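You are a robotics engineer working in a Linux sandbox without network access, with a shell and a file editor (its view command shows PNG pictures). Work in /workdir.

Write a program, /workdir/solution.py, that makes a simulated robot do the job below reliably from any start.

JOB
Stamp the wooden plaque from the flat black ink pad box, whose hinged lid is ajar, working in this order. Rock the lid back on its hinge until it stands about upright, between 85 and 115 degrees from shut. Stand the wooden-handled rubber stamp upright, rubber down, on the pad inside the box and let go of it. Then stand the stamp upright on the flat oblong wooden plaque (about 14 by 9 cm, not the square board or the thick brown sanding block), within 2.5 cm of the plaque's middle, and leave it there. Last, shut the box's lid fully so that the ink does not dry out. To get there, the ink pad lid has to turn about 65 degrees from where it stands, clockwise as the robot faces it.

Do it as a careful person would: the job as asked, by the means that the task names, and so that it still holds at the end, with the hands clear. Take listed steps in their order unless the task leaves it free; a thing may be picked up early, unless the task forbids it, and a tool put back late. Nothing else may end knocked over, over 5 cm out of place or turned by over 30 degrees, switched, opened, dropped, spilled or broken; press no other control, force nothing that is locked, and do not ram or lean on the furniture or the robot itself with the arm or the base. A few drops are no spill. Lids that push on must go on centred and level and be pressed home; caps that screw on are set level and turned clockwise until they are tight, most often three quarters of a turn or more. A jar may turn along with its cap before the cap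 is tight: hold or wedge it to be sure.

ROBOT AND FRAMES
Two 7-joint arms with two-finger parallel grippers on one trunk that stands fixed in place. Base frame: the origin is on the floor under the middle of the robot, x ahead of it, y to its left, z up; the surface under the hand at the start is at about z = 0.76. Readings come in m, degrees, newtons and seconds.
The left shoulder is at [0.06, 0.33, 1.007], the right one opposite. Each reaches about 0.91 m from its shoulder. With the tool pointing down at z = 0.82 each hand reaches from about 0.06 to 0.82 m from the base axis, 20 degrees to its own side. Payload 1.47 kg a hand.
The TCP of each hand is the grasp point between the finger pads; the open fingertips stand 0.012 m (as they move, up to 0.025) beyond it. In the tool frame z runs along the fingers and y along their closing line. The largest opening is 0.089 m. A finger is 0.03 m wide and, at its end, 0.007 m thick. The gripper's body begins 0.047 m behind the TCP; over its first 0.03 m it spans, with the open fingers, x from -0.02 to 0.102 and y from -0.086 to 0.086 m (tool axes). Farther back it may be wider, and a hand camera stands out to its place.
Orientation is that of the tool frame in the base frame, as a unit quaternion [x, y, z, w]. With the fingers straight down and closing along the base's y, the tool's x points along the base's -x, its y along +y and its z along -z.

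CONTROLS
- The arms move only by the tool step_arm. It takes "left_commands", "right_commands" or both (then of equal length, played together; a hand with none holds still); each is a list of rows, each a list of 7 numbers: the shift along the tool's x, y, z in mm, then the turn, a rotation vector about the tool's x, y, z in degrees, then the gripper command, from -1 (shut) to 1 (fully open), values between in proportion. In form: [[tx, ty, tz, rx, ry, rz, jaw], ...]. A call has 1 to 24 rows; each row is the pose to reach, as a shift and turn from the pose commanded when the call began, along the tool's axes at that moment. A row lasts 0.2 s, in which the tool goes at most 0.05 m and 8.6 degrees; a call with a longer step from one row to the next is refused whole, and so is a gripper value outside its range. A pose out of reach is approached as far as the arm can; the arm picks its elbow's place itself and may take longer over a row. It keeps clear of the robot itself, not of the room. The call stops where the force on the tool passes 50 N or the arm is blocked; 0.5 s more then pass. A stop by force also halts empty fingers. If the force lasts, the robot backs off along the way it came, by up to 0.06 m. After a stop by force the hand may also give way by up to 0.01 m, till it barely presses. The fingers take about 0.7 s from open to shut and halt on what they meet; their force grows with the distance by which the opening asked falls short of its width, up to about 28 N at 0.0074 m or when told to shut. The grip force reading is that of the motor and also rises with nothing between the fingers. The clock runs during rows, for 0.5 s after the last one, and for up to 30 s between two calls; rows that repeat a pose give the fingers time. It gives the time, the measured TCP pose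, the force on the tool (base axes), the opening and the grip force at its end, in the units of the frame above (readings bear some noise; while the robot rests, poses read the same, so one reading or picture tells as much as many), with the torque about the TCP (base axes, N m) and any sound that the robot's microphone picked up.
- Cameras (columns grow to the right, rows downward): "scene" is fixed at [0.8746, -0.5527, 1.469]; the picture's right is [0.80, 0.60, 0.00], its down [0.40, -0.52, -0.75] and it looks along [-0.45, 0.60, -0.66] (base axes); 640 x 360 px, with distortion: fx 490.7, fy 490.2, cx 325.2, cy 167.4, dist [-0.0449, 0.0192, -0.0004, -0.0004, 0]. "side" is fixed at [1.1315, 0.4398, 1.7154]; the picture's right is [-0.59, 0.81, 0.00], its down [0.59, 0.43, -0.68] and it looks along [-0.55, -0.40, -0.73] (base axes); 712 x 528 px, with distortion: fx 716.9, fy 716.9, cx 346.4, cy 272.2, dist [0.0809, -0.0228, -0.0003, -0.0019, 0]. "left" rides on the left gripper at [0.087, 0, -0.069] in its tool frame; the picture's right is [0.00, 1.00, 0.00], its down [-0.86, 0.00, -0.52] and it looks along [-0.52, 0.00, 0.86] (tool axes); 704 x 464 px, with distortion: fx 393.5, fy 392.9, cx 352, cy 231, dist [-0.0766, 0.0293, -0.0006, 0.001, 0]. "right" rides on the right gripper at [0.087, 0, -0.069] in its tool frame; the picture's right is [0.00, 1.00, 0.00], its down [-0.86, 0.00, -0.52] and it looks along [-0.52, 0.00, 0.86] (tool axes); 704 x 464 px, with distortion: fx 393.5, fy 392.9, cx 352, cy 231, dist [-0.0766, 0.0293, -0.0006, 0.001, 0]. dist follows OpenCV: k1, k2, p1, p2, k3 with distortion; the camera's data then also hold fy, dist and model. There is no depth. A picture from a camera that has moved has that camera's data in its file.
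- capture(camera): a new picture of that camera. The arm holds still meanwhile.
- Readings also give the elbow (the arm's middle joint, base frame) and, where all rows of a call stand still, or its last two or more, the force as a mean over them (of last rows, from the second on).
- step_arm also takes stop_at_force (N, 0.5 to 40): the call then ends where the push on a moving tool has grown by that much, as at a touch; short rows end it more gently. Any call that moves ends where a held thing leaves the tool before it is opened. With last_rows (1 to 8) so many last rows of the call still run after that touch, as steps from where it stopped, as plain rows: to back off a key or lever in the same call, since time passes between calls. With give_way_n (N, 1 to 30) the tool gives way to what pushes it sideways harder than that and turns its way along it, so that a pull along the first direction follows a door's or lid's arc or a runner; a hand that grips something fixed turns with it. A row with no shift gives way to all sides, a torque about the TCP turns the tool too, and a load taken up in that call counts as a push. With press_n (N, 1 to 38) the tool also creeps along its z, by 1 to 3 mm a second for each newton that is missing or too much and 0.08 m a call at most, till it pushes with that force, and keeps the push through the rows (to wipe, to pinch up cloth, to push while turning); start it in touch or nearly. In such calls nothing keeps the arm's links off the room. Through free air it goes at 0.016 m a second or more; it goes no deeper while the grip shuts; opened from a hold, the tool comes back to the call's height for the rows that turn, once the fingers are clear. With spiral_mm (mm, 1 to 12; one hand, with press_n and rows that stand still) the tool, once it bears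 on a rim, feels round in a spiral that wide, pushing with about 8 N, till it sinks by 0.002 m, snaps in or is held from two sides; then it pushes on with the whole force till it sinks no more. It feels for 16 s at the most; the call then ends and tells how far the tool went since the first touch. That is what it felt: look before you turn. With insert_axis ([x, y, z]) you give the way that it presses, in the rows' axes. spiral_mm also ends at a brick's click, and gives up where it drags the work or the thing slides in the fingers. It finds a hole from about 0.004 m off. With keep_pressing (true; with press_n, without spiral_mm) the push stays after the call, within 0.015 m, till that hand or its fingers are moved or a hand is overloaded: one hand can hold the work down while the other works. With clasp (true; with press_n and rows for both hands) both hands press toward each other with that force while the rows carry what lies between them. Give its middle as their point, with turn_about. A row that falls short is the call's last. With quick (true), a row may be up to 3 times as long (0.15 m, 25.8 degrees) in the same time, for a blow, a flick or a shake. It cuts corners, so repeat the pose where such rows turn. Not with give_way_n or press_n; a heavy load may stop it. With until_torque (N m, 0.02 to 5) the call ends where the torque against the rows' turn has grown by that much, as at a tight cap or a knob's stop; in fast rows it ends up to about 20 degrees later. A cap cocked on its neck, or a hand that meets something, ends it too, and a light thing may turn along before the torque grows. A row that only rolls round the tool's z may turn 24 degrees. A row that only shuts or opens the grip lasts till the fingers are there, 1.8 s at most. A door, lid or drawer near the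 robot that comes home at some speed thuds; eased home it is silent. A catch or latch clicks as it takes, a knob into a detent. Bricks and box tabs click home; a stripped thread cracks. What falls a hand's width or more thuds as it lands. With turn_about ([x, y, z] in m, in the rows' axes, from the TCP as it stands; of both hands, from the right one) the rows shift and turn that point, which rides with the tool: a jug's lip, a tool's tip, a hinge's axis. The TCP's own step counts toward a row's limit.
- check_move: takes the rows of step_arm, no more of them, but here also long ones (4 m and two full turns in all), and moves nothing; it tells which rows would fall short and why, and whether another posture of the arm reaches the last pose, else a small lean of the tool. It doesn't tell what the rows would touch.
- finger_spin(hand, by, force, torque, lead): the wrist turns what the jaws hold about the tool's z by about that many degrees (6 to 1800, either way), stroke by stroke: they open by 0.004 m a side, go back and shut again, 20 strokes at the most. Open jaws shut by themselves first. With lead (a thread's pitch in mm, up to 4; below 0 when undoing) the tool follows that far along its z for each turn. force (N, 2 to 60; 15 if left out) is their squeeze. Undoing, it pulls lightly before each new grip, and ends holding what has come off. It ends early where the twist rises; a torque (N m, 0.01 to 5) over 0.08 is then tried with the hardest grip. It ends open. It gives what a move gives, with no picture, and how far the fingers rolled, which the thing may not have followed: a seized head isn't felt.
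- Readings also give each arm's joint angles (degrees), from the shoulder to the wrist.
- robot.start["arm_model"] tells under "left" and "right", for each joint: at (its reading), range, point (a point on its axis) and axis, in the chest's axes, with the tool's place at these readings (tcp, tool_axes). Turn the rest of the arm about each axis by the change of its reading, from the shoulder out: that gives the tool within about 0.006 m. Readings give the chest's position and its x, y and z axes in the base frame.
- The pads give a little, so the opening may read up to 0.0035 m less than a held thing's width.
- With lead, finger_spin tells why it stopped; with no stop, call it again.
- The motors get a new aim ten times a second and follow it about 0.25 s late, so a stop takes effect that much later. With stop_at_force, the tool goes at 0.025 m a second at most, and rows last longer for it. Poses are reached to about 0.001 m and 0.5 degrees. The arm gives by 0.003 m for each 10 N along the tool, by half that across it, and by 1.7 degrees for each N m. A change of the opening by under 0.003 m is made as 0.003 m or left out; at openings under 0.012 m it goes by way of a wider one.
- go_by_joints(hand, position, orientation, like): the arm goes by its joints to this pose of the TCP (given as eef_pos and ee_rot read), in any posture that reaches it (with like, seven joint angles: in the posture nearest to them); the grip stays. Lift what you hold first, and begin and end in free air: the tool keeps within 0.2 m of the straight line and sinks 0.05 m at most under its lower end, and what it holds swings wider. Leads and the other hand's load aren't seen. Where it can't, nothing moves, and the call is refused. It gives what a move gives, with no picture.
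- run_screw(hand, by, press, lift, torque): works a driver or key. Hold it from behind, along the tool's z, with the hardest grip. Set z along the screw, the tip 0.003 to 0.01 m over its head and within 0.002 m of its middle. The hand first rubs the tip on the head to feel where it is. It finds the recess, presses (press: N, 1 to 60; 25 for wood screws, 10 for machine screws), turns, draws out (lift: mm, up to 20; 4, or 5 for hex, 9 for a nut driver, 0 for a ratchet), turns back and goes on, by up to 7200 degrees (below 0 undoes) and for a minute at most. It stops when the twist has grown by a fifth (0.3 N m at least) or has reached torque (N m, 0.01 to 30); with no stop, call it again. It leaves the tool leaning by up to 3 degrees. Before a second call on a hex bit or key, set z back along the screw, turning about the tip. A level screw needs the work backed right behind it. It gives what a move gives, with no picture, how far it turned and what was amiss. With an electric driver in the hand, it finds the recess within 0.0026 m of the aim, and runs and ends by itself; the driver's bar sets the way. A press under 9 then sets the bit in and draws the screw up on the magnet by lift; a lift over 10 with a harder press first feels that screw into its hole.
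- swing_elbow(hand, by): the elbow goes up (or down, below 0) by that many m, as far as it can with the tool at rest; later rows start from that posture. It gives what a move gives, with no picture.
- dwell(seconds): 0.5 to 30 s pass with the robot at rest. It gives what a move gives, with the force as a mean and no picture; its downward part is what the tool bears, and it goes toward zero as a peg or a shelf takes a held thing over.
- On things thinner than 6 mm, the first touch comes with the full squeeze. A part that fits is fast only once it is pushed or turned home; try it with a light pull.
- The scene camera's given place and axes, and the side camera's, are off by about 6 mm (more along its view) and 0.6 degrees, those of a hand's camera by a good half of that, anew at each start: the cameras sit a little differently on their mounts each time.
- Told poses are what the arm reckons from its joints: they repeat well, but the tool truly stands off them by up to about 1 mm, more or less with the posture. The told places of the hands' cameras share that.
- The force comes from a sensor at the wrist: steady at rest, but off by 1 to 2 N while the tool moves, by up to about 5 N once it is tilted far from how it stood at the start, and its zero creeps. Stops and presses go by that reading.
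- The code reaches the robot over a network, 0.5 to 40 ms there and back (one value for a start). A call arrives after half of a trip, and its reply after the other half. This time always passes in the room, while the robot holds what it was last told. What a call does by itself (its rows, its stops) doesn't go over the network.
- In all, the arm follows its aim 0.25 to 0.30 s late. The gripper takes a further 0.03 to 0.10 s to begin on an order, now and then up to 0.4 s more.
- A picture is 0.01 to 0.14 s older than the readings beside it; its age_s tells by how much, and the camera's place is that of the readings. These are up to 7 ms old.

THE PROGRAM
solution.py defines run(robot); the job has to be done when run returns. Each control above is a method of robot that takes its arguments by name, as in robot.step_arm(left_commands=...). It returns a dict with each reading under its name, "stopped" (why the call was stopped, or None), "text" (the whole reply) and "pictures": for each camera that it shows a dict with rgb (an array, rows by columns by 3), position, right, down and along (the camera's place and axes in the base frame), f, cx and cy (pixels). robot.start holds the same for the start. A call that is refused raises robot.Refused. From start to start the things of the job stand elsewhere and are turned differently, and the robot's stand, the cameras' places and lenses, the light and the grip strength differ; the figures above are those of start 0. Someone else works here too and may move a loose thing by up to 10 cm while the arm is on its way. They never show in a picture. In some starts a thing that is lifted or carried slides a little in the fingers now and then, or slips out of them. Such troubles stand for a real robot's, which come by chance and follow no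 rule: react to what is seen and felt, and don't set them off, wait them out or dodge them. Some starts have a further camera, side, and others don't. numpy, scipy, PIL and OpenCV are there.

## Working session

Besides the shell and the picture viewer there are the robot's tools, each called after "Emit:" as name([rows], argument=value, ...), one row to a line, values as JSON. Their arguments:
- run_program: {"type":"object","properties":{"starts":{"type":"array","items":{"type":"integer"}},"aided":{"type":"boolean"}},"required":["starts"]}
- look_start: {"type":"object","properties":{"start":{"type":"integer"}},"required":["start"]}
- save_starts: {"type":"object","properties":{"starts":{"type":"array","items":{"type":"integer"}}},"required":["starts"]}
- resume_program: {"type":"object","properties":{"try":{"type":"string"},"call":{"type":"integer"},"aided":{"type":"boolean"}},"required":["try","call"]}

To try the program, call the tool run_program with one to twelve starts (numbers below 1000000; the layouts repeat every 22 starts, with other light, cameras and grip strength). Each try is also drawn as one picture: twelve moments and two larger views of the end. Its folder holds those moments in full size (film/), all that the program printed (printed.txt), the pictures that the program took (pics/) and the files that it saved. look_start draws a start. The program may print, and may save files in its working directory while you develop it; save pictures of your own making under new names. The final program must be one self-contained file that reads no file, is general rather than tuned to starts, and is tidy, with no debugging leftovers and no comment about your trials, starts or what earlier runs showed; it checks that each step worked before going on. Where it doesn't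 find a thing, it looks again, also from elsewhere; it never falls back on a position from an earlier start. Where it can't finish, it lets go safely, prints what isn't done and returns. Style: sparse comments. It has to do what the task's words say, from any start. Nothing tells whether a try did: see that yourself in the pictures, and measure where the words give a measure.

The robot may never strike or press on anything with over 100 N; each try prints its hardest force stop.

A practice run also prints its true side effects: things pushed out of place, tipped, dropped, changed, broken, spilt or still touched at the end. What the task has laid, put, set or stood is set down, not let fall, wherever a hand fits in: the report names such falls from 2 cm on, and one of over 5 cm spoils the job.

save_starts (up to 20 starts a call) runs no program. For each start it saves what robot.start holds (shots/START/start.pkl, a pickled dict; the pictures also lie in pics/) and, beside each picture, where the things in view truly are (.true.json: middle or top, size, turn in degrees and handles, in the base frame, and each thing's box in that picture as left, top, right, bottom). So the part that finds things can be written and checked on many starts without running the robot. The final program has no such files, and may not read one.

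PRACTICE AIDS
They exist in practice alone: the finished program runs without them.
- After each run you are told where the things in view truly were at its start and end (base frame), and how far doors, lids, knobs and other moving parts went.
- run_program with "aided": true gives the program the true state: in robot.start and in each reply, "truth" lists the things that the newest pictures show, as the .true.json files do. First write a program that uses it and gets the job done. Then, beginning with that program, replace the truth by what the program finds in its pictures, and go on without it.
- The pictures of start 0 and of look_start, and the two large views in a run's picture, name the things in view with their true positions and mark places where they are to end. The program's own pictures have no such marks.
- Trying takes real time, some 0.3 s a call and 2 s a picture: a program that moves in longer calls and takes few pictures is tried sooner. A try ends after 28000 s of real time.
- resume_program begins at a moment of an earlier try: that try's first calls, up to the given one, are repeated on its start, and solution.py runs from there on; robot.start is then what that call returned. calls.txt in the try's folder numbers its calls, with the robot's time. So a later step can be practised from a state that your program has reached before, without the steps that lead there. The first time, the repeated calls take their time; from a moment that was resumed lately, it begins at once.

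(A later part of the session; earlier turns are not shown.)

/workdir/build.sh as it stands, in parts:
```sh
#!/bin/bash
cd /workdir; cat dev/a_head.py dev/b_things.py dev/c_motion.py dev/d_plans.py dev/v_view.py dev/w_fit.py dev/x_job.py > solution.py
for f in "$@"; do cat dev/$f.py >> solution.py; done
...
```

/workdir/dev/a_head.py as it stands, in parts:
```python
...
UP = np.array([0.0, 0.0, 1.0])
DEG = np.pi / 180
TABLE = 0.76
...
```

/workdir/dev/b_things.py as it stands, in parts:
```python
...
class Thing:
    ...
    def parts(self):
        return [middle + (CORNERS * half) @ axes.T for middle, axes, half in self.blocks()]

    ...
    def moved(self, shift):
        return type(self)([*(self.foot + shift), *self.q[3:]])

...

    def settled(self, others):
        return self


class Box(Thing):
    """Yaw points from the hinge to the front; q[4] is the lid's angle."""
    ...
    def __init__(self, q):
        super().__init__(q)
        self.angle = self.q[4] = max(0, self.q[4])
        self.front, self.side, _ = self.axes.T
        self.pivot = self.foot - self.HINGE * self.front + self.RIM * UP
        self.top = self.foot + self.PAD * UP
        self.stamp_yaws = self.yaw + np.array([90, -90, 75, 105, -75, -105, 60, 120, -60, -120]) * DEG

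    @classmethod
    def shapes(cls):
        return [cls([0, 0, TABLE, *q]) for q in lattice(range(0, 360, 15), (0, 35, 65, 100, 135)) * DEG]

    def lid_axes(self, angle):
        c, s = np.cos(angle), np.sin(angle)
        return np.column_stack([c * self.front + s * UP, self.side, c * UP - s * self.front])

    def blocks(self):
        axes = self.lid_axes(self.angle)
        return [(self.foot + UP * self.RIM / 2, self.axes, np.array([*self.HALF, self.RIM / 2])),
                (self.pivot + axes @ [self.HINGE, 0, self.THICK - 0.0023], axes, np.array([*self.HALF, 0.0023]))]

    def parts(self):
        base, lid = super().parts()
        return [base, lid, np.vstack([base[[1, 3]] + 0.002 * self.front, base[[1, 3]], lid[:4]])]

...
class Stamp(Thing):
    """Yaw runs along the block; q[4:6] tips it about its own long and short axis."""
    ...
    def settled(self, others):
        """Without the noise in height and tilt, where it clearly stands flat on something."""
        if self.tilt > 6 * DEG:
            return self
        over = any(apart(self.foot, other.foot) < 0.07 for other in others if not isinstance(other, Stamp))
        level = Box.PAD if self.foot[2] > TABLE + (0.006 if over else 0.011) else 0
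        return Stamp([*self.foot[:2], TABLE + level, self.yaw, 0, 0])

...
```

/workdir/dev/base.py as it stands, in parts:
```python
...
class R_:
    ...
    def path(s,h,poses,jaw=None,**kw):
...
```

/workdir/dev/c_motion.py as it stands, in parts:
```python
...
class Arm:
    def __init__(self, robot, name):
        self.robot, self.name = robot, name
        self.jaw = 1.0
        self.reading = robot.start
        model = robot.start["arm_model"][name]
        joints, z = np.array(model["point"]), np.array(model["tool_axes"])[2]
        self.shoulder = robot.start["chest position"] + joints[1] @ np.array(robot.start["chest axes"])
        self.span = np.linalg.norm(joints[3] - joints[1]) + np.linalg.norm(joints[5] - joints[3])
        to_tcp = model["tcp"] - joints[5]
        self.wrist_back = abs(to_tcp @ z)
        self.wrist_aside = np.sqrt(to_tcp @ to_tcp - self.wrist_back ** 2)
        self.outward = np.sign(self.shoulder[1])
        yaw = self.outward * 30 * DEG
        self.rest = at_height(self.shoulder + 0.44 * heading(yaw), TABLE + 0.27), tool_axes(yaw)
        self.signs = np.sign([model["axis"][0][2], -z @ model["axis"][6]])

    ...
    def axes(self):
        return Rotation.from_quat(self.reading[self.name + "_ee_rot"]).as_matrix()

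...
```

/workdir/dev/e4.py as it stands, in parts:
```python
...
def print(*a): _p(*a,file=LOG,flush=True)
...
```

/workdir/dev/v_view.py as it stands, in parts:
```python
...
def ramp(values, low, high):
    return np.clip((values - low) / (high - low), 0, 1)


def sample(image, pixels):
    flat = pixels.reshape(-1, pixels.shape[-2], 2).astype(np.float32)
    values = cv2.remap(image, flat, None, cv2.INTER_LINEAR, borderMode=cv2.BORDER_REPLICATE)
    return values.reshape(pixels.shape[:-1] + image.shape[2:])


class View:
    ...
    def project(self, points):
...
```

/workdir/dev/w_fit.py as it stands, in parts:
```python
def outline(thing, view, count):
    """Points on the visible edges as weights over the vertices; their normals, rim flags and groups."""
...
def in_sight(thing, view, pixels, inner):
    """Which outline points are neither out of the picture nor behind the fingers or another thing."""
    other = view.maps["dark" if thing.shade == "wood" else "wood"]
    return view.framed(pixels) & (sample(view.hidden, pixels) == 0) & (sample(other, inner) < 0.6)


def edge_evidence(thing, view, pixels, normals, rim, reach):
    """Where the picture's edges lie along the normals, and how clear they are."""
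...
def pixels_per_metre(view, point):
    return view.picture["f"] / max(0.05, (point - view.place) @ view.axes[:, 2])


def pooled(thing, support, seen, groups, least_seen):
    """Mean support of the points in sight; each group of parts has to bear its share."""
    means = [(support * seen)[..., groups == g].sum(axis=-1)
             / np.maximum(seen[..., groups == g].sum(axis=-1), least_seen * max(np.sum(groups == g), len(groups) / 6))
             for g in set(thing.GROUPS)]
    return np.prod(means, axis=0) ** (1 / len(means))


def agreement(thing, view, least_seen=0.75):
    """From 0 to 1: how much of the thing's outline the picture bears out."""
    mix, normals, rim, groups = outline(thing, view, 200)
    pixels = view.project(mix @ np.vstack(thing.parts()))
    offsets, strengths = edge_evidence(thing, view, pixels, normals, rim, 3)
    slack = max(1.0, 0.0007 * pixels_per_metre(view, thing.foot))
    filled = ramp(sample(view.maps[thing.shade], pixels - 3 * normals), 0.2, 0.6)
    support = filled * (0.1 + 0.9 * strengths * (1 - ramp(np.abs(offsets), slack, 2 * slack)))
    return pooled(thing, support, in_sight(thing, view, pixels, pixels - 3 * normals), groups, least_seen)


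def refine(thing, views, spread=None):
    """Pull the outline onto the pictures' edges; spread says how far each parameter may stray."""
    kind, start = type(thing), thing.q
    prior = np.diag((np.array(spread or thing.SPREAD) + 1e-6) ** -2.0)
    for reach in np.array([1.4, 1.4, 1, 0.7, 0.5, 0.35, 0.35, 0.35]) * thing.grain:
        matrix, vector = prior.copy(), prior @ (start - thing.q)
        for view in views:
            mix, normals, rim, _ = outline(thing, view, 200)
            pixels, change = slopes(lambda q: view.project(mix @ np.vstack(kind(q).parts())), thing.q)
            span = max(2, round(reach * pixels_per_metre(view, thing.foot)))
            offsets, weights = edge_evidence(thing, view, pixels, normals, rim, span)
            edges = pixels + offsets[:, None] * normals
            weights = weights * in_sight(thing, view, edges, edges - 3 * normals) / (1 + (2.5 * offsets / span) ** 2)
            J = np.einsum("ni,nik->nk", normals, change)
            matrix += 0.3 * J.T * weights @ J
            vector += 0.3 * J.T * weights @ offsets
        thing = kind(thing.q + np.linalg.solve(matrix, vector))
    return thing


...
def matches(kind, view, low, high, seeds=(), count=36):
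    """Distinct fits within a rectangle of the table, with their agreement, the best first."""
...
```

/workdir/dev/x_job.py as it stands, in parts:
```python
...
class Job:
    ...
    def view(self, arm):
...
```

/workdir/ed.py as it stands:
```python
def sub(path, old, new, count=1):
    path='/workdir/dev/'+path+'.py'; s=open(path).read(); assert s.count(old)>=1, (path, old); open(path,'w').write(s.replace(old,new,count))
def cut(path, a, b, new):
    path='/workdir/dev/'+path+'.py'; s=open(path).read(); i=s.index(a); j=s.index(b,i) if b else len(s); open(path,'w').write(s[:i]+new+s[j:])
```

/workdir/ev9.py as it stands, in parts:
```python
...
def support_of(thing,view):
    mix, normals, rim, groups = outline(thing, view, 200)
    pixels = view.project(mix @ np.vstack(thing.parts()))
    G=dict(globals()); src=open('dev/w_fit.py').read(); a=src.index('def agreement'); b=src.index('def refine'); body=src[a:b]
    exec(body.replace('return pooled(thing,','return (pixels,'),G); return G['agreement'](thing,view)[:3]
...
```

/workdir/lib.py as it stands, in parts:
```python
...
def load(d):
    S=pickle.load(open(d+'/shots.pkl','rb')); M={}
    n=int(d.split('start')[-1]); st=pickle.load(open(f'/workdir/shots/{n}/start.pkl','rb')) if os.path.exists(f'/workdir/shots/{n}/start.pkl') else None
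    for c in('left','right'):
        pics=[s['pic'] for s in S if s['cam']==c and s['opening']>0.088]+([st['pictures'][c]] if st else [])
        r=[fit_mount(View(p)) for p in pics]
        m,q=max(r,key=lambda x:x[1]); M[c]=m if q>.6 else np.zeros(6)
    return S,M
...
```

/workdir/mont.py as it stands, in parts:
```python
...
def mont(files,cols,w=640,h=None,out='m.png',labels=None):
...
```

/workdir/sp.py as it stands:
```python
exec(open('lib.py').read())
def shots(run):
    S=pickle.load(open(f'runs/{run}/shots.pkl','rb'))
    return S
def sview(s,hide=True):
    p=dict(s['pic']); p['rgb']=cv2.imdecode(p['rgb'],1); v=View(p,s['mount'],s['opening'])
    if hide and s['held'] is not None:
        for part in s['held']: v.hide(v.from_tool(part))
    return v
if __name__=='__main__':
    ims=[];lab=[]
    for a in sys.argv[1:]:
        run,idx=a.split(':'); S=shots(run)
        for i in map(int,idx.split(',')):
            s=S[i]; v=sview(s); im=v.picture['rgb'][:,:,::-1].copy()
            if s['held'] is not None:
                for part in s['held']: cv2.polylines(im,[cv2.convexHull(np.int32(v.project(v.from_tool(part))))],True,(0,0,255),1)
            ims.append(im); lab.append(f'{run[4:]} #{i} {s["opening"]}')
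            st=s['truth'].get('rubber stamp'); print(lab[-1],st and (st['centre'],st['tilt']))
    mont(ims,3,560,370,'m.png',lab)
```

Emit:
run_program(starts=[130,131,132,133,134,136,139,142], aided=true)

```text
start 130: the program ran to its end; ended at 364 s after 204 calls; force stops 0; side effects: none; picture: runs/011_start130/film.png
truly, at the start (base frame, m): ink pad lid middle [0.722, -0.235, 0.797], turned to 34.8 degrees (shut 0.0, open 180.0); rubber stamp middle [0.552, 0.122, 0.794], turned -90.0 degrees; ink pad middle [0.72, -0.243, 0.767], turned -15.0 degrees; wooden plaque top [0.8, -0.03, 0.774], turned 0.0 degrees; paint brush middle [0.55, -0.5, 0.767], turned 0.0 degrees; stir stick middle [0.788, -0.378, 0.761], turned 14.0 degrees; index card middle [0.785, -0.456, 0.76], turned 0.0 degrees; square base board middle [0.55, -0.6, 0.766], turned 0.0 degrees; spring clamp middle [0.782, -0.554, 0.773], turned 21.0 degrees; lid middle [0.945, -0.22, 0.832], turned -90.0 degrees
truly, at the end (base frame, m): ink pad lid middle [0.722, -0.244, 0.777], turned to -0.0 degrees (shut 0.0, open 180.0); rubber stamp middle [0.802, -0.03, 0.808], turned -60.0 degrees; ink pad middle [0.723, -0.243, 0.767], turned -15.0 degrees; wooden plaque top [0.8, -0.03, 0.774], turned 0.0 degrees; adhesive tube cap middle [0.487, 0.597, 0.779], turned -9.0 degrees; craft adhesive tube middle [0.496, 0.659, 0.771], turned -9.0 degrees; square base board middle [0.55, -0.6, 0.766], turned 0.0 degrees; paint brush middle [0.55, -0.5, 0.767], turned 0.0 degrees; wooden slat middle [0.6, 0.569, 0.773], turned 101.0 degrees; candle holder middle [0.749, 0.523, 0.822], turned 0.0 degrees; round glass plate middle [0.751, 0.52, 0.762], turned 0.0 degrees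; spring clamp middle [0.782, -0.554, 0.773], turned 21.0 degrees; wooden slat middle [0.771, 0.687, 0.773], turned -5.0 degrees; wooden slat middle [0.785, 0.665, 0.773], turned -5.0 degrees; index card middle [0.785, -0.456, 0.76], turned 0.0 degrees
truly, parts that move: ink pad lid turns from 0 (shut) to 180 (open) degrees: 34.8 at the start, -0 to 116 on the way, -0 at the end; battery candle button slides from 0 (shut) to 3 (open) mm: -0 at the start, -0 to -0 on the way, -0 at the end
calls 204 pics 42 sim 364 cpu 78 ['66:KNOCKED [0.726, -0.213, 0.806] 51', '66:knocked', '105:the stamp is no longer where it was']

start 131: the program ran to its end; ended at 541 s after 255 calls; force stops 0; side effects: stamp tipped; picture: runs/011_start131/film.png
truly, at the start (base frame, m): ink pad lid middle [0.543, 0.073, 0.797], turned to 34.8 degrees (shut 0.0, open 180.0); rubber stamp middle [0.515, 0.187, 0.794], turned -90.0 degrees; ink pad middle [0.544, 0.065, 0.767], turned 4.0 degrees; wooden plaque top [0.75, 0.02, 0.774], turned 0.0 degrees; wooden plaque middle [0.75, 0.02, 0.767], turned 0.0 degrees; small wooden block middle [0.7, 0.14, 0.765], turned -12.0 degrees; stir stick middle [0.738, -0.328, 0.761], turned 14.0 degrees; lid middle [0.895, -0.17, 0.832], turned -90.0 degrees; small wooden block middle [0.738, 0.175, 0.765], turned 8.0 degrees; paint brush middle [0.5, -0.45, 0.767], turned 0.0 degrees; small wooden block middle [0.795, 0.135, 0.765], turned 30.0 degrees; chalk paint jar middle [0.895, -0.17, 0.798], turned -90.0 degrees; sanding block middle [0.898, -0.035, 0.775], turned 64.0 degrees; index card middle [0.735, -0.406, 0.76], turned 0.0 degrees; small wooden block middle [0.705, 0.245, 0.765], turned 80.0 degrees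; battery candle button middle [0.876, 0.1, 0.778], slid to -0.0 (shut 0.0, open 0.003)
truly, at the end (base frame, m): ink pad lid middle [0.54, 0.119, 0.804], turned to 111.4 degrees (shut 0.0, open 180.0); rubber stamp middle [0.557, 0.092, 0.805], turned -158.0 degrees; ink pad middle [0.544, 0.066, 0.767], turned 4.0 degrees; wooden plaque top [0.75, 0.02, 0.774], turned 0.0 degrees; adhesive tube cap middle [0.437, 0.647, 0.779], turned -9.0 degrees; square base board middle [0.5, -0.55, 0.766], turned 0.0 degrees; wooden slat middle [0.55, 0.619, 0.773], turned 101.0 degrees; paint brush middle [0.5, -0.45, 0.767], turned 0.0 degrees; craft adhesive tube middle [0.446, 0.709, 0.771], turned -9.0 degrees; candle holder middle [0.699, 0.573, 0.822], turned 0.0 degrees; round glass plate middle [0.701, 0.57, 0.762], turned 0.0 degrees; spring clamp middle [0.732, -0.504, 0.773], turned 21.0 degrees; pencil middle [0.75, -0.63, 0.764], turned 12.0 degrees; wooden slat middle [0.735, 0.715, 0.773], turned -5.0 degrees; wooden slat middle [0.721, 0.737, 0.773], turned -5.0 degrees; index card middle [0.735, -0.406, 0.76], turned 0.0 degrees
truly, parts that move: ink pad lid turns from 0 (shut) to 180 (open) degrees: 34.8 at the start, 34.8 to 111.4 on the way, 111.4 at the end; battery candle button slides from 0 (shut) to 3 (open) mm: -0 at the start, -0 to -0 on the way, -0 at the end
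Stopped: the stamp was not found. Not done: ink the stamp; stand the stamp on the plaque; shut the lid; make sure that the stamp still stands on the plaque.
calls 255 pics 66 sim 541 cpu 224 ['67:KNOCKED [0.557, 0.092, 0.805] 54', '67:knocked', '251:the stamp was not found']

start 132: the program ran to its end; ended at 352 s after 190 calls; force stops 0; side effects: none; picture: runs/011_start132/film.png
truly, at the start (base frame, m): ink pad lid middle [0.453, -0.165, 0.797], turned to 34.8 degrees (shut 0.0, open 180.0); rubber stamp middle [0.605, 0.152, 0.794], turned -90.0 degrees; ink pad middle [0.456, -0.157, 0.767], turned 161.0 degrees; wooden plaque top [0.75, 0.02, 0.774], turned 0.0 degrees; paint brush middle [0.5, -0.45, 0.767], turned 0.0 degrees; square base board middle [0.5, -0.55, 0.766], turned 0.0 degrees; index card middle [0.735, -0.406, 0.76], turned 0.0 degrees; spring clamp middle [0.732, -0.504, 0.773], turned 21.0 degrees; stir stick middle [0.738, -0.328, 0.761], turned 14.0 degrees; small wooden block middle [0.7, 0.14, 0.765], turned -12.0 degrees; wooden plaque middle [0.75, 0.02, 0.767], turned 0.0 degrees; small wooden block middle [0.738, 0.175, 0.765], turned 8.0 degrees; small wooden block middle [0.705, 0.245, 0.765], turned 80.0 degrees; pencil middle [0.75, -0.63, 0.764], turned 12.0 degrees; small wooden block middle [0.795, 0.135, 0.765], turned 30.0 degrees; wooden finial middle [0.79, 0.24, 0.785], turned 0.0 degrees
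truly, at the end (base frame, m): ink pad lid middle [0.455, -0.156, 0.777], turned to -0.0 degrees (shut 0.0, open 180.0); rubber stamp middle [0.751, 0.019, 0.808], turned -165.0 degrees; ink pad middle [0.455, -0.157, 0.767], turned 161.0 degrees; wooden plaque top [0.75, 0.02, 0.774], turned 0.0 degrees; adhesive tube cap middle [0.437, 0.647, 0.779], turned -9.0 degrees; square base board middle [0.5, -0.55, 0.766], turned 0.0 degrees; wooden slat middle [0.55, 0.619, 0.773], turned 101.0 degrees; paint brush middle [0.5, -0.45, 0.767], turned 0.0 degrees; craft adhesive tube middle [0.446, 0.709, 0.771], turned -9.0 degrees; candle holder middle [0.699, 0.573, 0.822], turned 0.0 degrees; round glass plate middle [0.701, 0.57, 0.762], turned 0.0 degrees; spring clamp middle [0.732, -0.504, 0.773], turned 21.0 degrees; pencil middle [0.75, -0.63, 0.764], turned 12.0 degrees; wooden slat middle [0.735, 0.715, 0.773], turned -5.0 degrees; wooden slat middle [0.721, 0.737, 0.773], turned -5.0 degrees; index card middle [0.735, -0.406, 0.76], turned 0.0 degrees
truly, parts that move: ink pad lid turns from 0 (shut) to 180 (open) degrees: 34.8 at the start, -0 to 98.9 on the way, -0 at the end; battery candle button slides from 0 (shut) to 3 (open) mm: -0 at the start, -0 to -0 on the way, -0 at the end
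calls 190 pics 40 sim 352 cpu 75 ['87:KNOCKED [0.517, -0.113, 0.775] 93', '87:knocked']

start 133: the program ran to its end; ended at 369 s after 195 calls; force stops 0; side effects: none; picture: runs/011_start133/film.png
truly, at the start (base frame, m): ink pad lid middle [0.453, -0.328, 0.797], turned to 34.8 degrees (shut 0.0, open 180.0); rubber stamp middle [0.55, 0.177, 0.794], turned -90.0 degrees; ink pad middle [0.455, -0.32, 0.767], turned 168.0 degrees; wooden plaque top [0.75, 0.02, 0.774], turned 0.0 degrees; square base board middle [0.5, -0.55, 0.766], turned 0.0 degrees; paint brush middle [0.5, -0.45, 0.767], turned 0.0 degrees; small wooden block middle [0.7, 0.14, 0.765], turned -12.0 degrees; wooden plaque middle [0.75, 0.02, 0.767], turned 0.0 degrees; spring clamp middle [0.732, -0.504, 0.773], turned 21.0 degrees; small wooden block middle [0.738, 0.175, 0.765], turned 8.0 degrees; index card middle [0.735, -0.406, 0.76], turned 0.0 degrees; pencil middle [0.75, -0.63, 0.764], turned 12.0 degrees; small wooden block middle [0.705, 0.245, 0.765], turned 80.0 degrees; small wooden block middle [0.795, 0.135, 0.765], turned 30.0 degrees
truly, at the end (base frame, m): ink pad lid middle [0.455, -0.319, 0.777], turned to -0.0 degrees (shut 0.0, open 180.0); rubber stamp middle [0.749, 0.02, 0.808], turned -46.0 degrees; ink pad middle [0.455, -0.321, 0.767], turned 168.0 degrees; wooden plaque top [0.75, 0.02, 0.774], turned 0.0 degrees; adhesive tube cap middle [0.437, 0.647, 0.779], turned -9.0 degrees; square base board middle [0.5, -0.55, 0.766], turned 0.0 degrees; wooden slat middle [0.55, 0.619, 0.773], turned 101.0 degrees; paint brush middle [0.5, -0.45, 0.767], turned 0.0 degrees; craft adhesive tube middle [0.446, 0.709, 0.771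], turned -9.0 degrees; candle holder middle [0.699, 0.573, 0.822], turned 0.0 degrees; round glass plate middle [0.701, 0.57, 0.762], turned 0.0 degrees; spring clamp middle [0.732, -0.504, 0.773], turned 21.0 degrees; pencil middle [0.75, -0.63, 0.764], turned 12.0 degrees; wooden slat middle [0.735, 0.715, 0.773], turned -5.0 degrees; wooden slat middle [0.721, 0.737, 0.773], turned -5.0 degrees; index card middle [0.735, -0.406, 0.76], turned 0.0 degrees
truly, parts that move: ink pad lid turns from 0 (shut) to 180 (open) degrees: 34.8 at the start, -0 to 96.4 on the way, -0 at the end; battery candle button slides from 0 (shut) to 3 (open) mm: -0 at the start, -0 to -0 on the way, -0 at the end
calls 195 pics 36 sim 369 cpu 71 ['30:the ink pad box is no longer where it was', '92:KNOCKED [0.467, -0.257, 0.794] 0', '92:knocked']

start 134: the program ran to its end; ended at 353 s after 193 calls; force stops 0; side effects: none; picture: runs/011_start134/film.png
truly, at the start (base frame, m): ink pad lid middle [0.665, -0.317, 0.797], turned to 34.8 degrees (shut 0.0, open 180.0); rubber stamp middle [0.493, 0.058, 0.794], turned -90.0 degrees; ink pad middle [0.669, -0.324, 0.767], turned 33.0 degrees; wooden plaque top [0.7, -0.08, 0.774], turned 0.0 degrees; paint brush middle [0.45, -0.55, 0.767], turned 0.0 degrees; small wooden block middle [0.65, 0.04, 0.765], turned -12.0 degrees; small wooden block middle [0.688, 0.075, 0.765], turned 8.0 degrees; small wooden block middle [0.655, 0.145, 0.765], turned 80.0 degrees; wooden plaque middle [0.7, -0.08, 0.767], turned 0.0 degrees; square base board middle [0.45, -0.65, 0.766], turned 0.0 degrees; small wooden block middle [0.745, 0.035, 0.765], turned 30.0 degrees; wooden finial middle [0.74, 0.14,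 0.785], turned 0.0 degrees; index card middle [0.685, -0.506, 0.76], turned 0.0 degrees; stir stick middle [0.688, -0.428, 0.761], turned 14.0 degrees; spring clamp middle [0.682, -0.604, 0.773], turned 21.0 degrees; battery candle button middle [0.826, 0.0, 0.778], slid to -0.0 (shut 0.0, open 0.003)
truly, at the end (base frame, m): ink pad lid middle [0.669, -0.322, 0.777], turned to -0.0 degrees (shut 0.0, open 180.0); rubber stamp middle [0.7, -0.081, 0.808], turned -135.0 degrees; ink pad middle [0.668, -0.321, 0.767], turned 33.0 degrees; wooden plaque top [0.7, -0.08, 0.774], turned 0.0 degrees; adhesive tube cap middle [0.387, 0.547, 0.779], turned -9.0 degrees; paint brush middle [0.45, -0.55, 0.767], turned 0.0 degrees; wooden slat middle [0.5, 0.519, 0.773], turned 101.0 degrees; craft adhesive tube middle [0.396, 0.609, 0.771], turned -9.0 degrees; square base board middle [0.45, -0.65, 0.766], turned 0.0 degrees; candle holder middle [0.649, 0.473, 0.822], turned 0.0 degrees; round glass plate middle [0.651, 0.47, 0.762], turned 0.0 degrees; wooden slat middle [0.671, 0.637, 0.773], turned -5.0 degrees; spring clamp middle [0.682, -0.604, 0.773], turned 21.0 degrees; wooden slat middle [0.685, 0.615, 0.773], turned -5.0 degrees; index card middle [0.685, -0.506, 0.76], turned 0.0 degrees; stir stick middle [0.688, -0.428, 0.761], turned 14.0 degrees
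truly, parts that move: ink pad lid turns from 0 (shut) to 180 (open) degrees: 34.8 at the start, -0 to 96.8 on the way, -0 at the end; battery candle button slides from 0 (shut) to 3 (open) mm: -0 at the start, -0 to -0 on the way, -0 at the end
calls 193 pics 40 sim 353 cpu 71 ['63:KNOCKED [0.459, -0.096, 0.775] 93', '63:knocked']

start 136: the program ran to its end; ended at 356 s after 178 calls; force stops 0; side effects: none; picture: runs/011_start136/film.png
truly, at the start (base frame, m): ink pad lid middle [0.775, -0.158, 0.797], turned to 34.8 degrees (shut 0.0, open 180.0); rubber stamp middle [0.625, 0.194, 0.794], turned -90.0 degrees; ink pad middle [0.779, -0.151, 0.767], turned 147.0 degrees; wooden plaque top [0.8, 0.02, 0.774], turned 0.0 degrees; small wooden block middle [0.75, 0.14, 0.765], turned -12.0 degrees; small wooden block middle [0.755, 0.245, 0.765], turned 80.0 degrees; small wooden block middle [0.788, 0.175, 0.765], turned 8.0 degrees; wooden finial middle [0.84, 0.24, 0.785], turned 0.0 degrees; wooden plaque middle [0.8, 0.02, 0.767], turned 0.0 degrees; small wooden block middle [0.845, 0.135, 0.765], turned 30.0 degrees; paint brush middle [0.55, -0.45, 0.767], turned 0.0 degrees; square base board middle [0.55, -0.55, 0.766], turned 0.0 degrees; battery candle button middle [0.926, 0.1, 0.778], slid to -0.0 (shut 0.0, open 0.003); battery candle middle [0.965, 0.1, 0.811], turned 0.0 degrees; spare glue stick middle [0.966, 0.204, 0.77], turned 94.0 degrees; spare glue stick middle [0.966, 0.218, 0.77], turned 94.0 degrees
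truly, at the end (base frame, m): ink pad lid middle [0.802, -0.167, 0.777], turned to -0.0 degrees (shut 0.0, open 180.0); rubber stamp middle [0.798, 0.022, 0.808], turned -60.0 degrees; ink pad middle [0.802, -0.168, 0.767], turned 143.0 degrees; wooden plaque top [0.8, 0.02, 0.774], turned 0.0 degrees; adhesive tube cap middle [0.487, 0.647, 0.779], turned -9.0 degrees; square base board middle [0.55, -0.55, 0.766], turned 0.0 degrees; paint brush middle [0.55, -0.45, 0.767], turned 0.0 degrees; craft adhesive tube middle [0.496, 0.709, 0.771], turned -9.0 degrees; wooden slat middle [0.6, 0.619, 0.773], turned 101.0 degrees; round glass plate middle [0.751, 0.57, 0.762], turned 0.0 degrees; spring clamp middle [0.782, -0.504, 0.773], turned 21.0 degrees
truly, parts that move: ink pad lid turns from 0 (shut) to 180 (open) degrees: 34.8 at the start, -0 to 97.3 on the way, -0 at the end; battery candle button slides from 0 (shut) to 3 (open) mm: -0 at the start, -0 to -0 on the way, -0 at the end
calls 178 pics 38 sim 356 cpu 97 ['68:KNOCKED [0.787, -0.147, 0.808] 0', '68:knocked']

start 139: the program ran to its end; ended at 708 s after 330 calls; force stops 0; side effects: stamp tipped; picture: runs/011_start139/film.png
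truly, at the start (base frame, m): ink pad lid middle [0.756, -0.279, 0.797], turned to 34.8 degrees (shut 0.0, open 180.0); rubber stamp middle [0.648, 0.157, 0.794], turned -90.0 degrees; ink pad middle [0.752, -0.286, 0.767], turned -23.0 degrees; wooden plaque top [0.75, -0.03, 0.774], turned 0.0 degrees; paint brush middle [0.5, -0.5, 0.767], turned 0.0 degrees; small wooden block middle [0.7, 0.09, 0.765], turned -12.0 degrees; square base board middle [0.5, -0.6, 0.766], turned 0.0 degrees; small wooden block middle [0.705, 0.195, 0.765], turned 80.0 degrees; small wooden block middle [0.738, 0.125, 0.765], turned 8.0 degrees; wooden plaque middle [0.75, -0.03, 0.767], turned 0.0 degrees; wooden finial middle [0.79, 0.19, 0.785], turned 0.0 degrees; stir stick middle [0.738, -0.378, 0.761], turned 14.0 degrees; small wooden block middle [0.795, 0.085, 0.765], turned 30.0 degrees; index card middle [0.735, -0.456, 0.76], turned 0.0 degrees
truly, at the end (base frame, m): ink pad lid middle [0.77, -0.244, 0.807], turned to 98.2 degrees (shut 0.0, open 180.0); rubber stamp middle [0.797, 0.025, 0.783], turned -35.0 degrees; ink pad middle [0.752, -0.285, 0.767], turned -23.0 degrees; wooden plaque top [0.75, -0.03, 0.774], turned 0.0 degrees; square base board middle [0.5, -0.6, 0.766], turned 0.0 degrees; paint brush middle [0.5, -0.5, 0.767], turned 0.0 degrees; spring clamp middle [0.732, -0.554, 0.773], turned 21.0 degrees; index card middle [0.735, -0.456, 0.76], turned 0.0 degrees; pencil middle [0.75, -0.68, 0.764], turned 12.0 degrees; stir stick middle [0.738, -0.378, 0.761], turned 14.0 degrees
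truly, parts that move: ink pad lid turns from 0 (shut) to 180 (open) degrees: 34.8 at the start, 34.8 to 98.2 on the way, 98.2 at the end; battery candle button slides from 0 (shut) to 3 (open) mm: -0 at the start, -0 to -0 on the way, -0 at the end
Stopped: the stamp was not found. Not done: stand the stamp on the plaque; shut the lid; make sure that the stamp still stands on the plaque.
calls 330 pics 77 sim 708 cpu 269 ['84:the stamp is no longer where it was', '118:KNOCKED [0.797, 0.025, 0.783] 114', '118:knocked', '326:the stamp was not found']

start 142: the program ran to its end; ended at 649 s after 318 calls; force stops 0; side effects: none; picture: runs/011_start142/film.png
truly, at the start (base frame, m): ink pad lid middle [0.53, -0.353, 0.797], turned to 34.8 degrees (shut 0.0, open 180.0); rubber stamp middle [0.588, 0.15, 0.794], turned -90.0 degrees; ink pad middle [0.53, -0.345, 0.767], turned -178.0 degrees; wooden plaque top [0.75, -0.03, 0.774], turned 0.0 degrees; paint brush middle [0.5, -0.5, 0.767], turned 0.0 degrees; square base board middle [0.5, -0.6, 0.766], turned 0.0 degrees; small wooden block middle [0.7, 0.09, 0.765], turned -12.0 degrees; index card middle [0.735, -0.456, 0.76], turned 0.0 degrees; spring clamp middle [0.732, -0.554, 0.773], turned 21.0 degrees; stir stick middle [0.738, -0.378, 0.761], turned 14.0 degrees; wooden plaque middle [0.75, -0.03, 0.767], turned 0.0 degrees; small wooden block middle [0.738, 0.125, 0.765], turned 8.0 degrees; small wooden block middle [0.705, 0.195, 0.765], turned 80.0 degrees; small wooden block middle [0.795, 0.085, 0.765], turned 30.0 degrees; pencil middle [0.75, -0.68, 0.764], turned 12.0 degrees; wooden finial middle [0.79, 0.19, 0.785], turned 0.0 degrees
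truly, at the end (base frame, m): ink pad lid middle [0.532, -0.392, 0.807], turned to 100.0 degrees (shut 0.0, open 180.0); rubber stamp middle [0.529, -0.368, 0.81], turned -177.0 degrees; ink pad middle [0.53, -0.346, 0.767], turned -178.0 degrees; wooden plaque top [0.75, -0.03, 0.774], turned 0.0 degrees; adhesive tube cap middle [0.437, 0.597, 0.779], turned -9.0 degrees; square base board middle [0.5, -0.6, 0.766], turned 0.0 degrees; paint brush middle [0.5, -0.5, 0.767], turned 0.0 degrees; wooden slat middle [0.55, 0.569, 0.773], turned 101.0 degrees; craft adhesive tube middle [0.446, 0.659, 0.771], turned -9.0 degrees; candle holder middle [0.699, 0.523, 0.822], turned 0.0 degrees; round glass plate middle [0.701, 0.52, 0.762], turned 0.0 degrees; spring clamp middle [0.732, -0.554, 0.773], turned 21.0 degrees; wooden slat middle [0.721, 0.687, 0.773], turned -5.0 degrees; wooden slat middle [0.735, 0.665, 0.773], turned -5.0 degrees; index card middle [0.735, -0.456, 0.76], turned 0.0 degrees; pencil middle [0.75, -0.68, 0.764], turned 12.0 degrees
truly, parts that move: ink pad lid turns from 0 (shut) to 180 (open) degrees: 34.8 at the start, 34.8 to 113.1 on the way, 100 at the end; battery candle button slides from 0 (shut) to 3 (open) mm: -0 at the start, -0 to -0 on the way, -0 at the end
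Stopped: the stamp was not found. Not done: ink the stamp; stand the stamp on the plaque; shut the lid; make sure that the stamp still stands on the plaque.
calls 318 pics 70 sim 650 cpu 220 ['75:KNOCKED [0.529, -0.376, 0.808] 47', '75:knocked', '314:the stamp was not found']
```

```bash
cd /workdir && for r in 130 131 139 142; do echo $r; grep -A14 KNOCKED runs/011_start$r/log.txt | head -1 | cut -c1-170; awk '/KNOCKED/{f=1} f&&/ pic /{printf "%s:%s ",$1,$4; if(++n>9)exit}' runs/011_start$r/log.txt; echo; done; cat > crop.py <<'EOF'
src=open('sp.py').read(); exec(src[:src.index("if __name__")])
ims=[];lab=[]
for a in sys.argv[1:]:
    run,idx=a.split(':'); S=shots(run)
    for i in map(int,idx.split(',')):
        s=S[i]; v=sview(s); c=np.int32(np.clip(v.project(np.array(s['truth']['rubber stamp']['centre'])),110,v.size-110))
        ims.append(v.picture['rgb'][c[1]-110:c[1]+110,c[0]-110:c[0]+110,::-1].copy()); lab.append(f'{run[9:]} #{i}')
mont(ims,4,330,330,'m.png',lab)
EOF
```

```text
130
 66   152   KNOCKED {'name': 'rubber stamp', 'centre': [0.726, -0.213, 0.806], 'size': [0.06, 0.032, 0.068], 'yaw': -15.0, 'tilt': 51, 'foot_top_z': [0.772, 0.84]}
72:13 76:14 81:15 84:16 91:17 94:18 98:19 103:20 105:21 111:22 
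131
 67   158   KNOCKED {'name': 'rubber stamp', 'centre': [0.557, 0.092, 0.805], 'size': [0.06, 0.032, 0.068], 'yaw': -158.0, 'tilt': 54, 'foot_top_z': [0.772, 0.838]}
73:13 77:14 81:15 88:16 91:17 97:18 98:19 99:20 100:21 105:22 
139
118   228   KNOCKED {'name': 'rubber stamp', 'centre': [0.797, 0.025, 0.783], 'size': [0.06, 0.032, 0.068], 'yaw': -35.0, 'tilt': 114, 'foot_top_z': [0.755, 0.812]}
123:24 126:25 133:26 139:27 143:28 148:29 149:30 150:31 151:32 156:33 
142
 75   188   KNOCKED {'name': 'rubber stamp', 'centre': [0.529, -0.376, 0.808], 'size': [0.06, 0.032, 0.068], 'yaw': -177.0, 'tilt': 47, 'foot_top_z': [0.773, 0.843]}
85:13 92:14 97:15 100:16 110:17 117:18 120:19 127:20 131:21 136:22 
```

```bash
cd /workdir && python crop.py 011_start131:14,15,16,17 011_start139:25,26,27,28 011_start142:14,15,16,18 && echo ok
```

```text
ok
```

View /workdir/m.png

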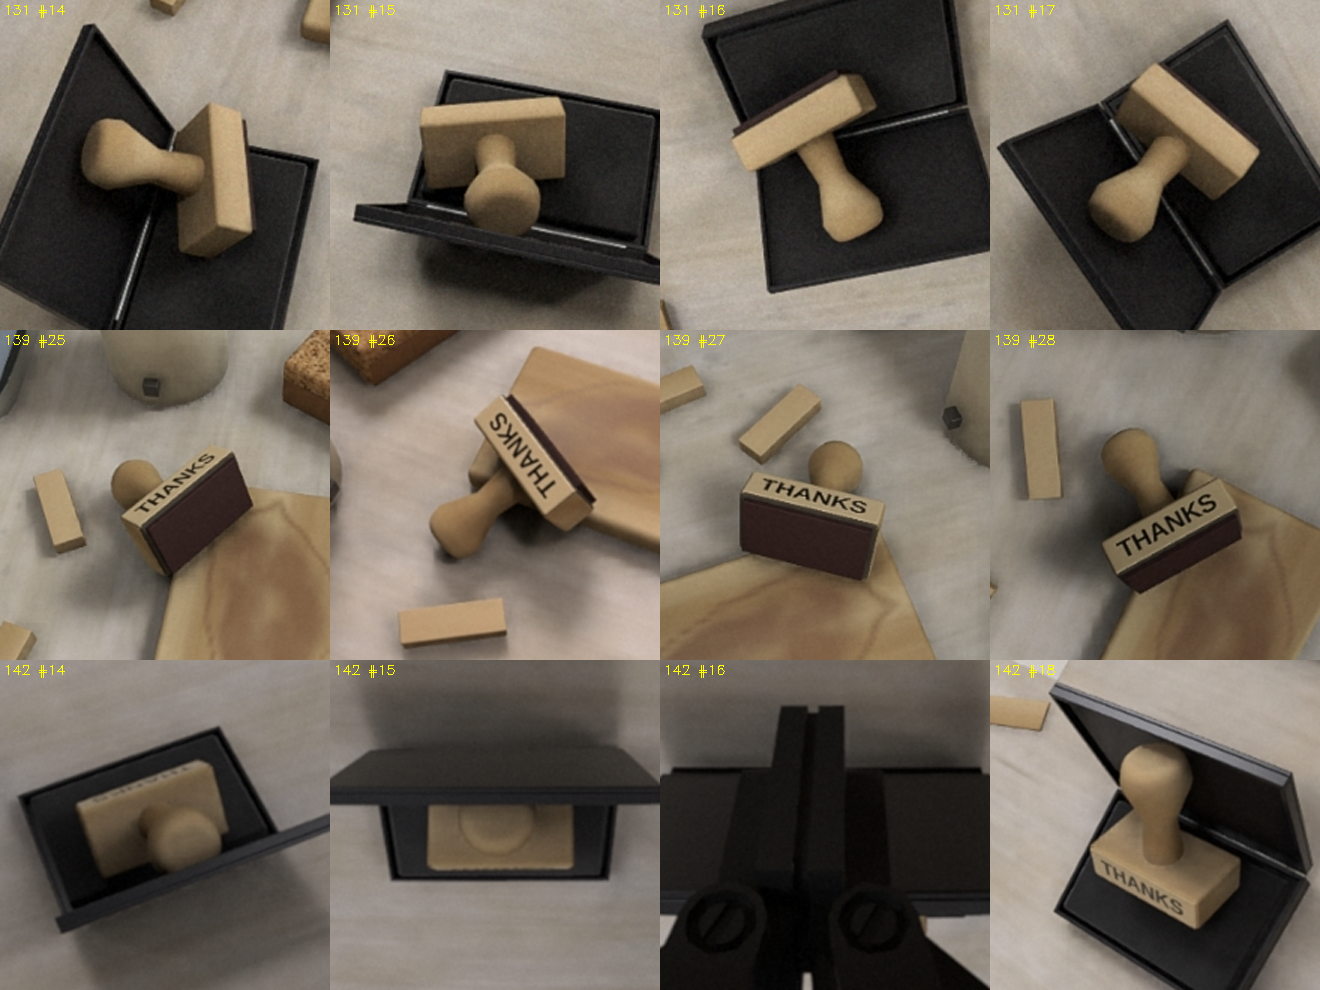

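```bash
cd /workdir && cat > mkset.py <<'EOF'
# collect close pictures of the free stamp with its truth
src=open('sp.py').read(); exec(src[:src.index("if __name__")])
out=[]
for run in sorted(sum([glob.glob('runs/'+g) for g in sys.argv[1:]],[])):
    if not os.path.exists(run+'/shots.pkl'): continue
    n={}
    for i,s in enumerate(shots(run[5:])):
        t=s['truth'].get('rubber stamp')
        if s['held'] is not None or s['opening'] is None or not t: continue
        p=s['pic']; d=np.array(t['centre'])-p['position']; r=np.linalg.norm(d)
        if r>0.33 or d@p['along']/r<0.85 or s['opening']<0.05: continue
        key=(tuple(np.round(np.array(t['centre'])/.005)),t['tilt']//3,s['opening']>.08)
        n[key]=n.get(key,0)+1
        if n[key]<=(5 if t['tilt']>5 else 2): out.append(dict(s,name=f'{run[5:8]}_{run[14:]}#{i}'))
pickle.dump(out,open('set.pkl','wb')); print(len(out),sum(s['truth']['rubber stamp']['tilt']>5 for s in out))
EOF
python mkset.py '009_*' '01*' && cat > ev12.py <<'EOF'
src=open('sp.py').read(); exec(src[:src.index("if __name__")])
if len(sys.argv)>2: exec(open(sys.argv[2]).read())
D=[s for s in pickle.load(open('set.pkl','rb')) if s['truth']['rubber stamp']['tilt']>5 and s['opening']>.08]
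if sys.argv[1]!='all': D=[s for s in D if any(k in s['name'] for k in sys.argv[1].split(','))]
for s in D:
    v=sview(s); t=s['truth']['rubber stamp']; c=np.array(t['centre']); t0=time.time()
    f=matches(Stamp,v,c-.13,c+.13)
    e=lambda x:(np.linalg.norm(x.foot+.034*x.axes[:,2]-c)*1e3,x.tilt/DEG-t['tilt'])
    good=[(i,sc,x) for i,(sc,x) in enumerate(f) if e(x)[0]<10 and abs(e(x)[1])<10]; bad=[sc for sc,x in f if not(e(x)[0]<10 and abs(e(x)[1])<10)]
    print(s['name'],t['tilt'],'rank %d %.2f %.0fmm %.0f'%(good[0][0],good[0][1],*e(good[0][2])) if good else 'none','| bad %.2f'%max(bad+[0]),'%.0fs'%(time.time()-t0),flush=True)
EOF
python - <<'EOF'
from ed import *
cut('b_things','''    @classmethod
    def shapes(cls):
        standing''','    def settled(self, others):\n        """Without','''    @classmethod
    def shapes(cls):
        standing = [cls([0, 0, TABLE + z, yaw * DEG, 0, 0]) for z in (0, Box.PAD) for yaw in range(0, 180, 20)]
        tips = [(25, 0), (50, 0), (72, 0), (93, 0), (114, 0), (0, 28), (0, 56), (0, 85), (0, 114)]
        tipped = [cls([0, 0, 0, *np.radians([yaw, *tip])]) for tip in tips for yaw in range(0, 360, 20)]
        return standing + [s.moved(UP * (TABLE + 0.006 - np.vstack(s.parts())[:, 2].min())) for s in tipped]

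''')
EOF
python ev12.py all
```

```text
311 43
010_115#14 93 rank 0 0.67 3mm 5 | bad 0.64 1s
010_115#15 93 rank 1 0.62 6mm 3 | bad 0.63 1s
010_115#16 93 rank 1 0.65 5mm -6 | bad 0.66 1s
010_115#17 93 rank 0 0.75 6mm 4 | bad 0.63 1s
010_115#25 93 rank 0 0.71 4mm -3 | bad 0.64 1s
010_127#13 93 rank 0 0.73 7mm -0 | bad 0.57 2s
010_127#14 93 rank 0 0.71 7mm 1 | bad 0.69 2s
010_127#15 93 rank 2 0.67 4mm -1 | bad 0.72 2s
011_130#13 51 rank 1 0.56 6mm -2 | bad 0.59 3s
011_130#14 51 rank 0 0.61 4mm 0 | bad 0.48 1s
011_130#15 51 rank 0 0.76 3mm -1 | bad 0.61 1s
011_131#13 54 rank 1 0.52 1mm -2 | bad 0.59 3s
011_131#14 54 rank 0 0.53 1mm -3 | bad 0.49 3s
011_131#15 54 rank 1 0.66 4mm -1 | bad 0.66 3s
011_131#16 54 rank 1 0.59 3mm -6 | bad 0.64 2s
011_131#17 54 rank 0 0.54 1mm -6 | bad 0.48 1s
011_132#20 93 rank 0 0.71 5mm 2 | bad 0.63 1s
011_132#21 93 rank 0 0.79 4mm 2 | bad 0.65 1s
011_132#22 93 rank 0 0.78 6mm 1 | bad 0.60 1s
011_134#14 93 rank 0 0.69 2mm -4 | bad 0.61 1s
011_134#15 93 rank 2 0.66 2mm -4 | bad 0.70 2s
011_139#24 114 none | bad 0.57 5s
011_139#25 114 none | bad 0.51 5s
011_139#26 114 rank 0 0.61 5mm 1 | bad 0.53 5s
011_139#27 114 none | bad 0.48 6s
011_139#28 114 rank 0 0.58 4mm 2 | bad 0.54 6s
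011_142#13 47 rank 0 0.59 3mm -1 | bad 0.54 2s
011_142#14 47 rank 0 0.58 3mm 3 | bad 0.41 2s
011_142#15 47 rank 0 0.56 3mm 2 | bad 0.48 1s
011_142#17 34 rank 0 0.55 2mm -2 | bad 0.48 2s
011_142#18 34 rank 0 0.56 3mm -1 | bad 0.47 1s
011_142#19 34 none | bad 0.59 2s
011_142#20 34 rank 2 0.48 10mm -7 | bad 0.53 1s
011_142#21 34 none | bad 0.49 1s
```

```bash
cd /workdir && cat > ev13.py <<'EOF'
src=open('sp.py').read(); exec(src[:src.index("if __name__")])
if len(sys.argv)>2: exec(open(sys.argv[2]).read())
D=pickle.load(open('set.pkl','rb')); ims=[];lab=[]
try: P=pickle.load(open('poses.pkl','rb'))
except: P={}
for k in sys.argv[1].split(','):
    s=[s for s in D if s['name'].endswith(k)][0]; v=sview(s); t=s['truth']['rubber stamp']; c=np.array(t['centre'])
    f=refine(Stamp(P[s['name']]),[v])
    mix,normals,rim,groups=outline(f,v,260); px=v.project(mix@np.vstack(f.parts()))
    sup,seen=support_of(f,v,px,normals,rim)
    K=4; im=cv2.resize(v.picture['rgb'][:,:,::-1],None,fx=K,fy=K,interpolation=cv2.INTER_CUBIC)
    for p,a,b in zip(px,sup,seen): cv2.circle(im,tuple(np.int32((p+.5)*K).tolist()),3,(255,0,0) if not b else (0,int(255*a),int(255*(1-a))),-1)
    m=np.clip(np.int32(v.project(c)*K),280,np.array(im.shape[1::-1])-280); ims.append(im[m[1]-280:m[1]+280,m[0]-280:m[0]+280]); lab.append('%s %.2f'%(k,agreement(f,v)))
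mont(ims,4,420,420,'m.png',lab)
EOF
cat > mkposes.py <<'EOF'
# best pose near the truth for every picture of the set
src=open('sp.py').read(); exec(src[:src.index("if __name__")])
D=pickle.load(open('set.pkl','rb')); P={}
for s in D:
    v=sview(s); t=s['truth']['rubber stamp']; c=np.array(t['centre']); best=[]
    for tip in ([(t['tilt'],0),(-t['tilt'],0),(0,t['tilt']),(0,-t['tilt'])] if t['tilt']>3 else [(0,0)]):
        for dy in ((0,) if t['tilt']<3 else (0,180)):
            x=Stamp([0,0,0,*np.radians([t['yaw']+dy,*tip])]); x=x.moved(c-.034*x.axes[:,2])
            x=refine(x,[v],(.003,.003,.0003,.05,.02,.02)); best.append((agreement(x,v),x.q))
    P[s['name']]=max(best,key=lambda b:b[0])[1]
pickle.dump(P,open('poses.pkl','wb'))
EOF
python - <<'EOF'
from ed import *
cut('w_fit','def agreement(','def refine(','''def support_of(thing, view, pixels, normals, rim):
    offsets, strengths = edge_evidence(thing, view, pixels, normals, rim, 3)
    slack = max(1.0, 0.0007 * pixels_per_metre(view, thing.foot))
    filled = ramp(sample(view.maps[thing.shade], pixels - 3 * normals), 0.2, 0.6)
    support = filled * (0.1 + 0.9 * strengths * (1 - ramp(np.abs(offsets), slack, 2 * slack)))
    return support, in_sight(thing, view, pixels, pixels - 3 * normals)


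def agreement(thing, view, least_seen=0.75):
    """From 0 to 1: how much of the thing's outline the picture bears out."""
    mix, normals, rim, groups = outline(thing, view, 200)
    pixels = view.project(mix @ np.vstack(thing.parts()))
    return pooled(thing, *support_of(thing, view, pixels, normals, rim), groups, least_seen)


''')
EOF
python mkposes.py && python ev13.py '115#14,115#16,131#14,131#17,139#25,139#26,139#27,139#28,142#14,142#18,130#14,132#21' && echo ok
```

```text
ok
```

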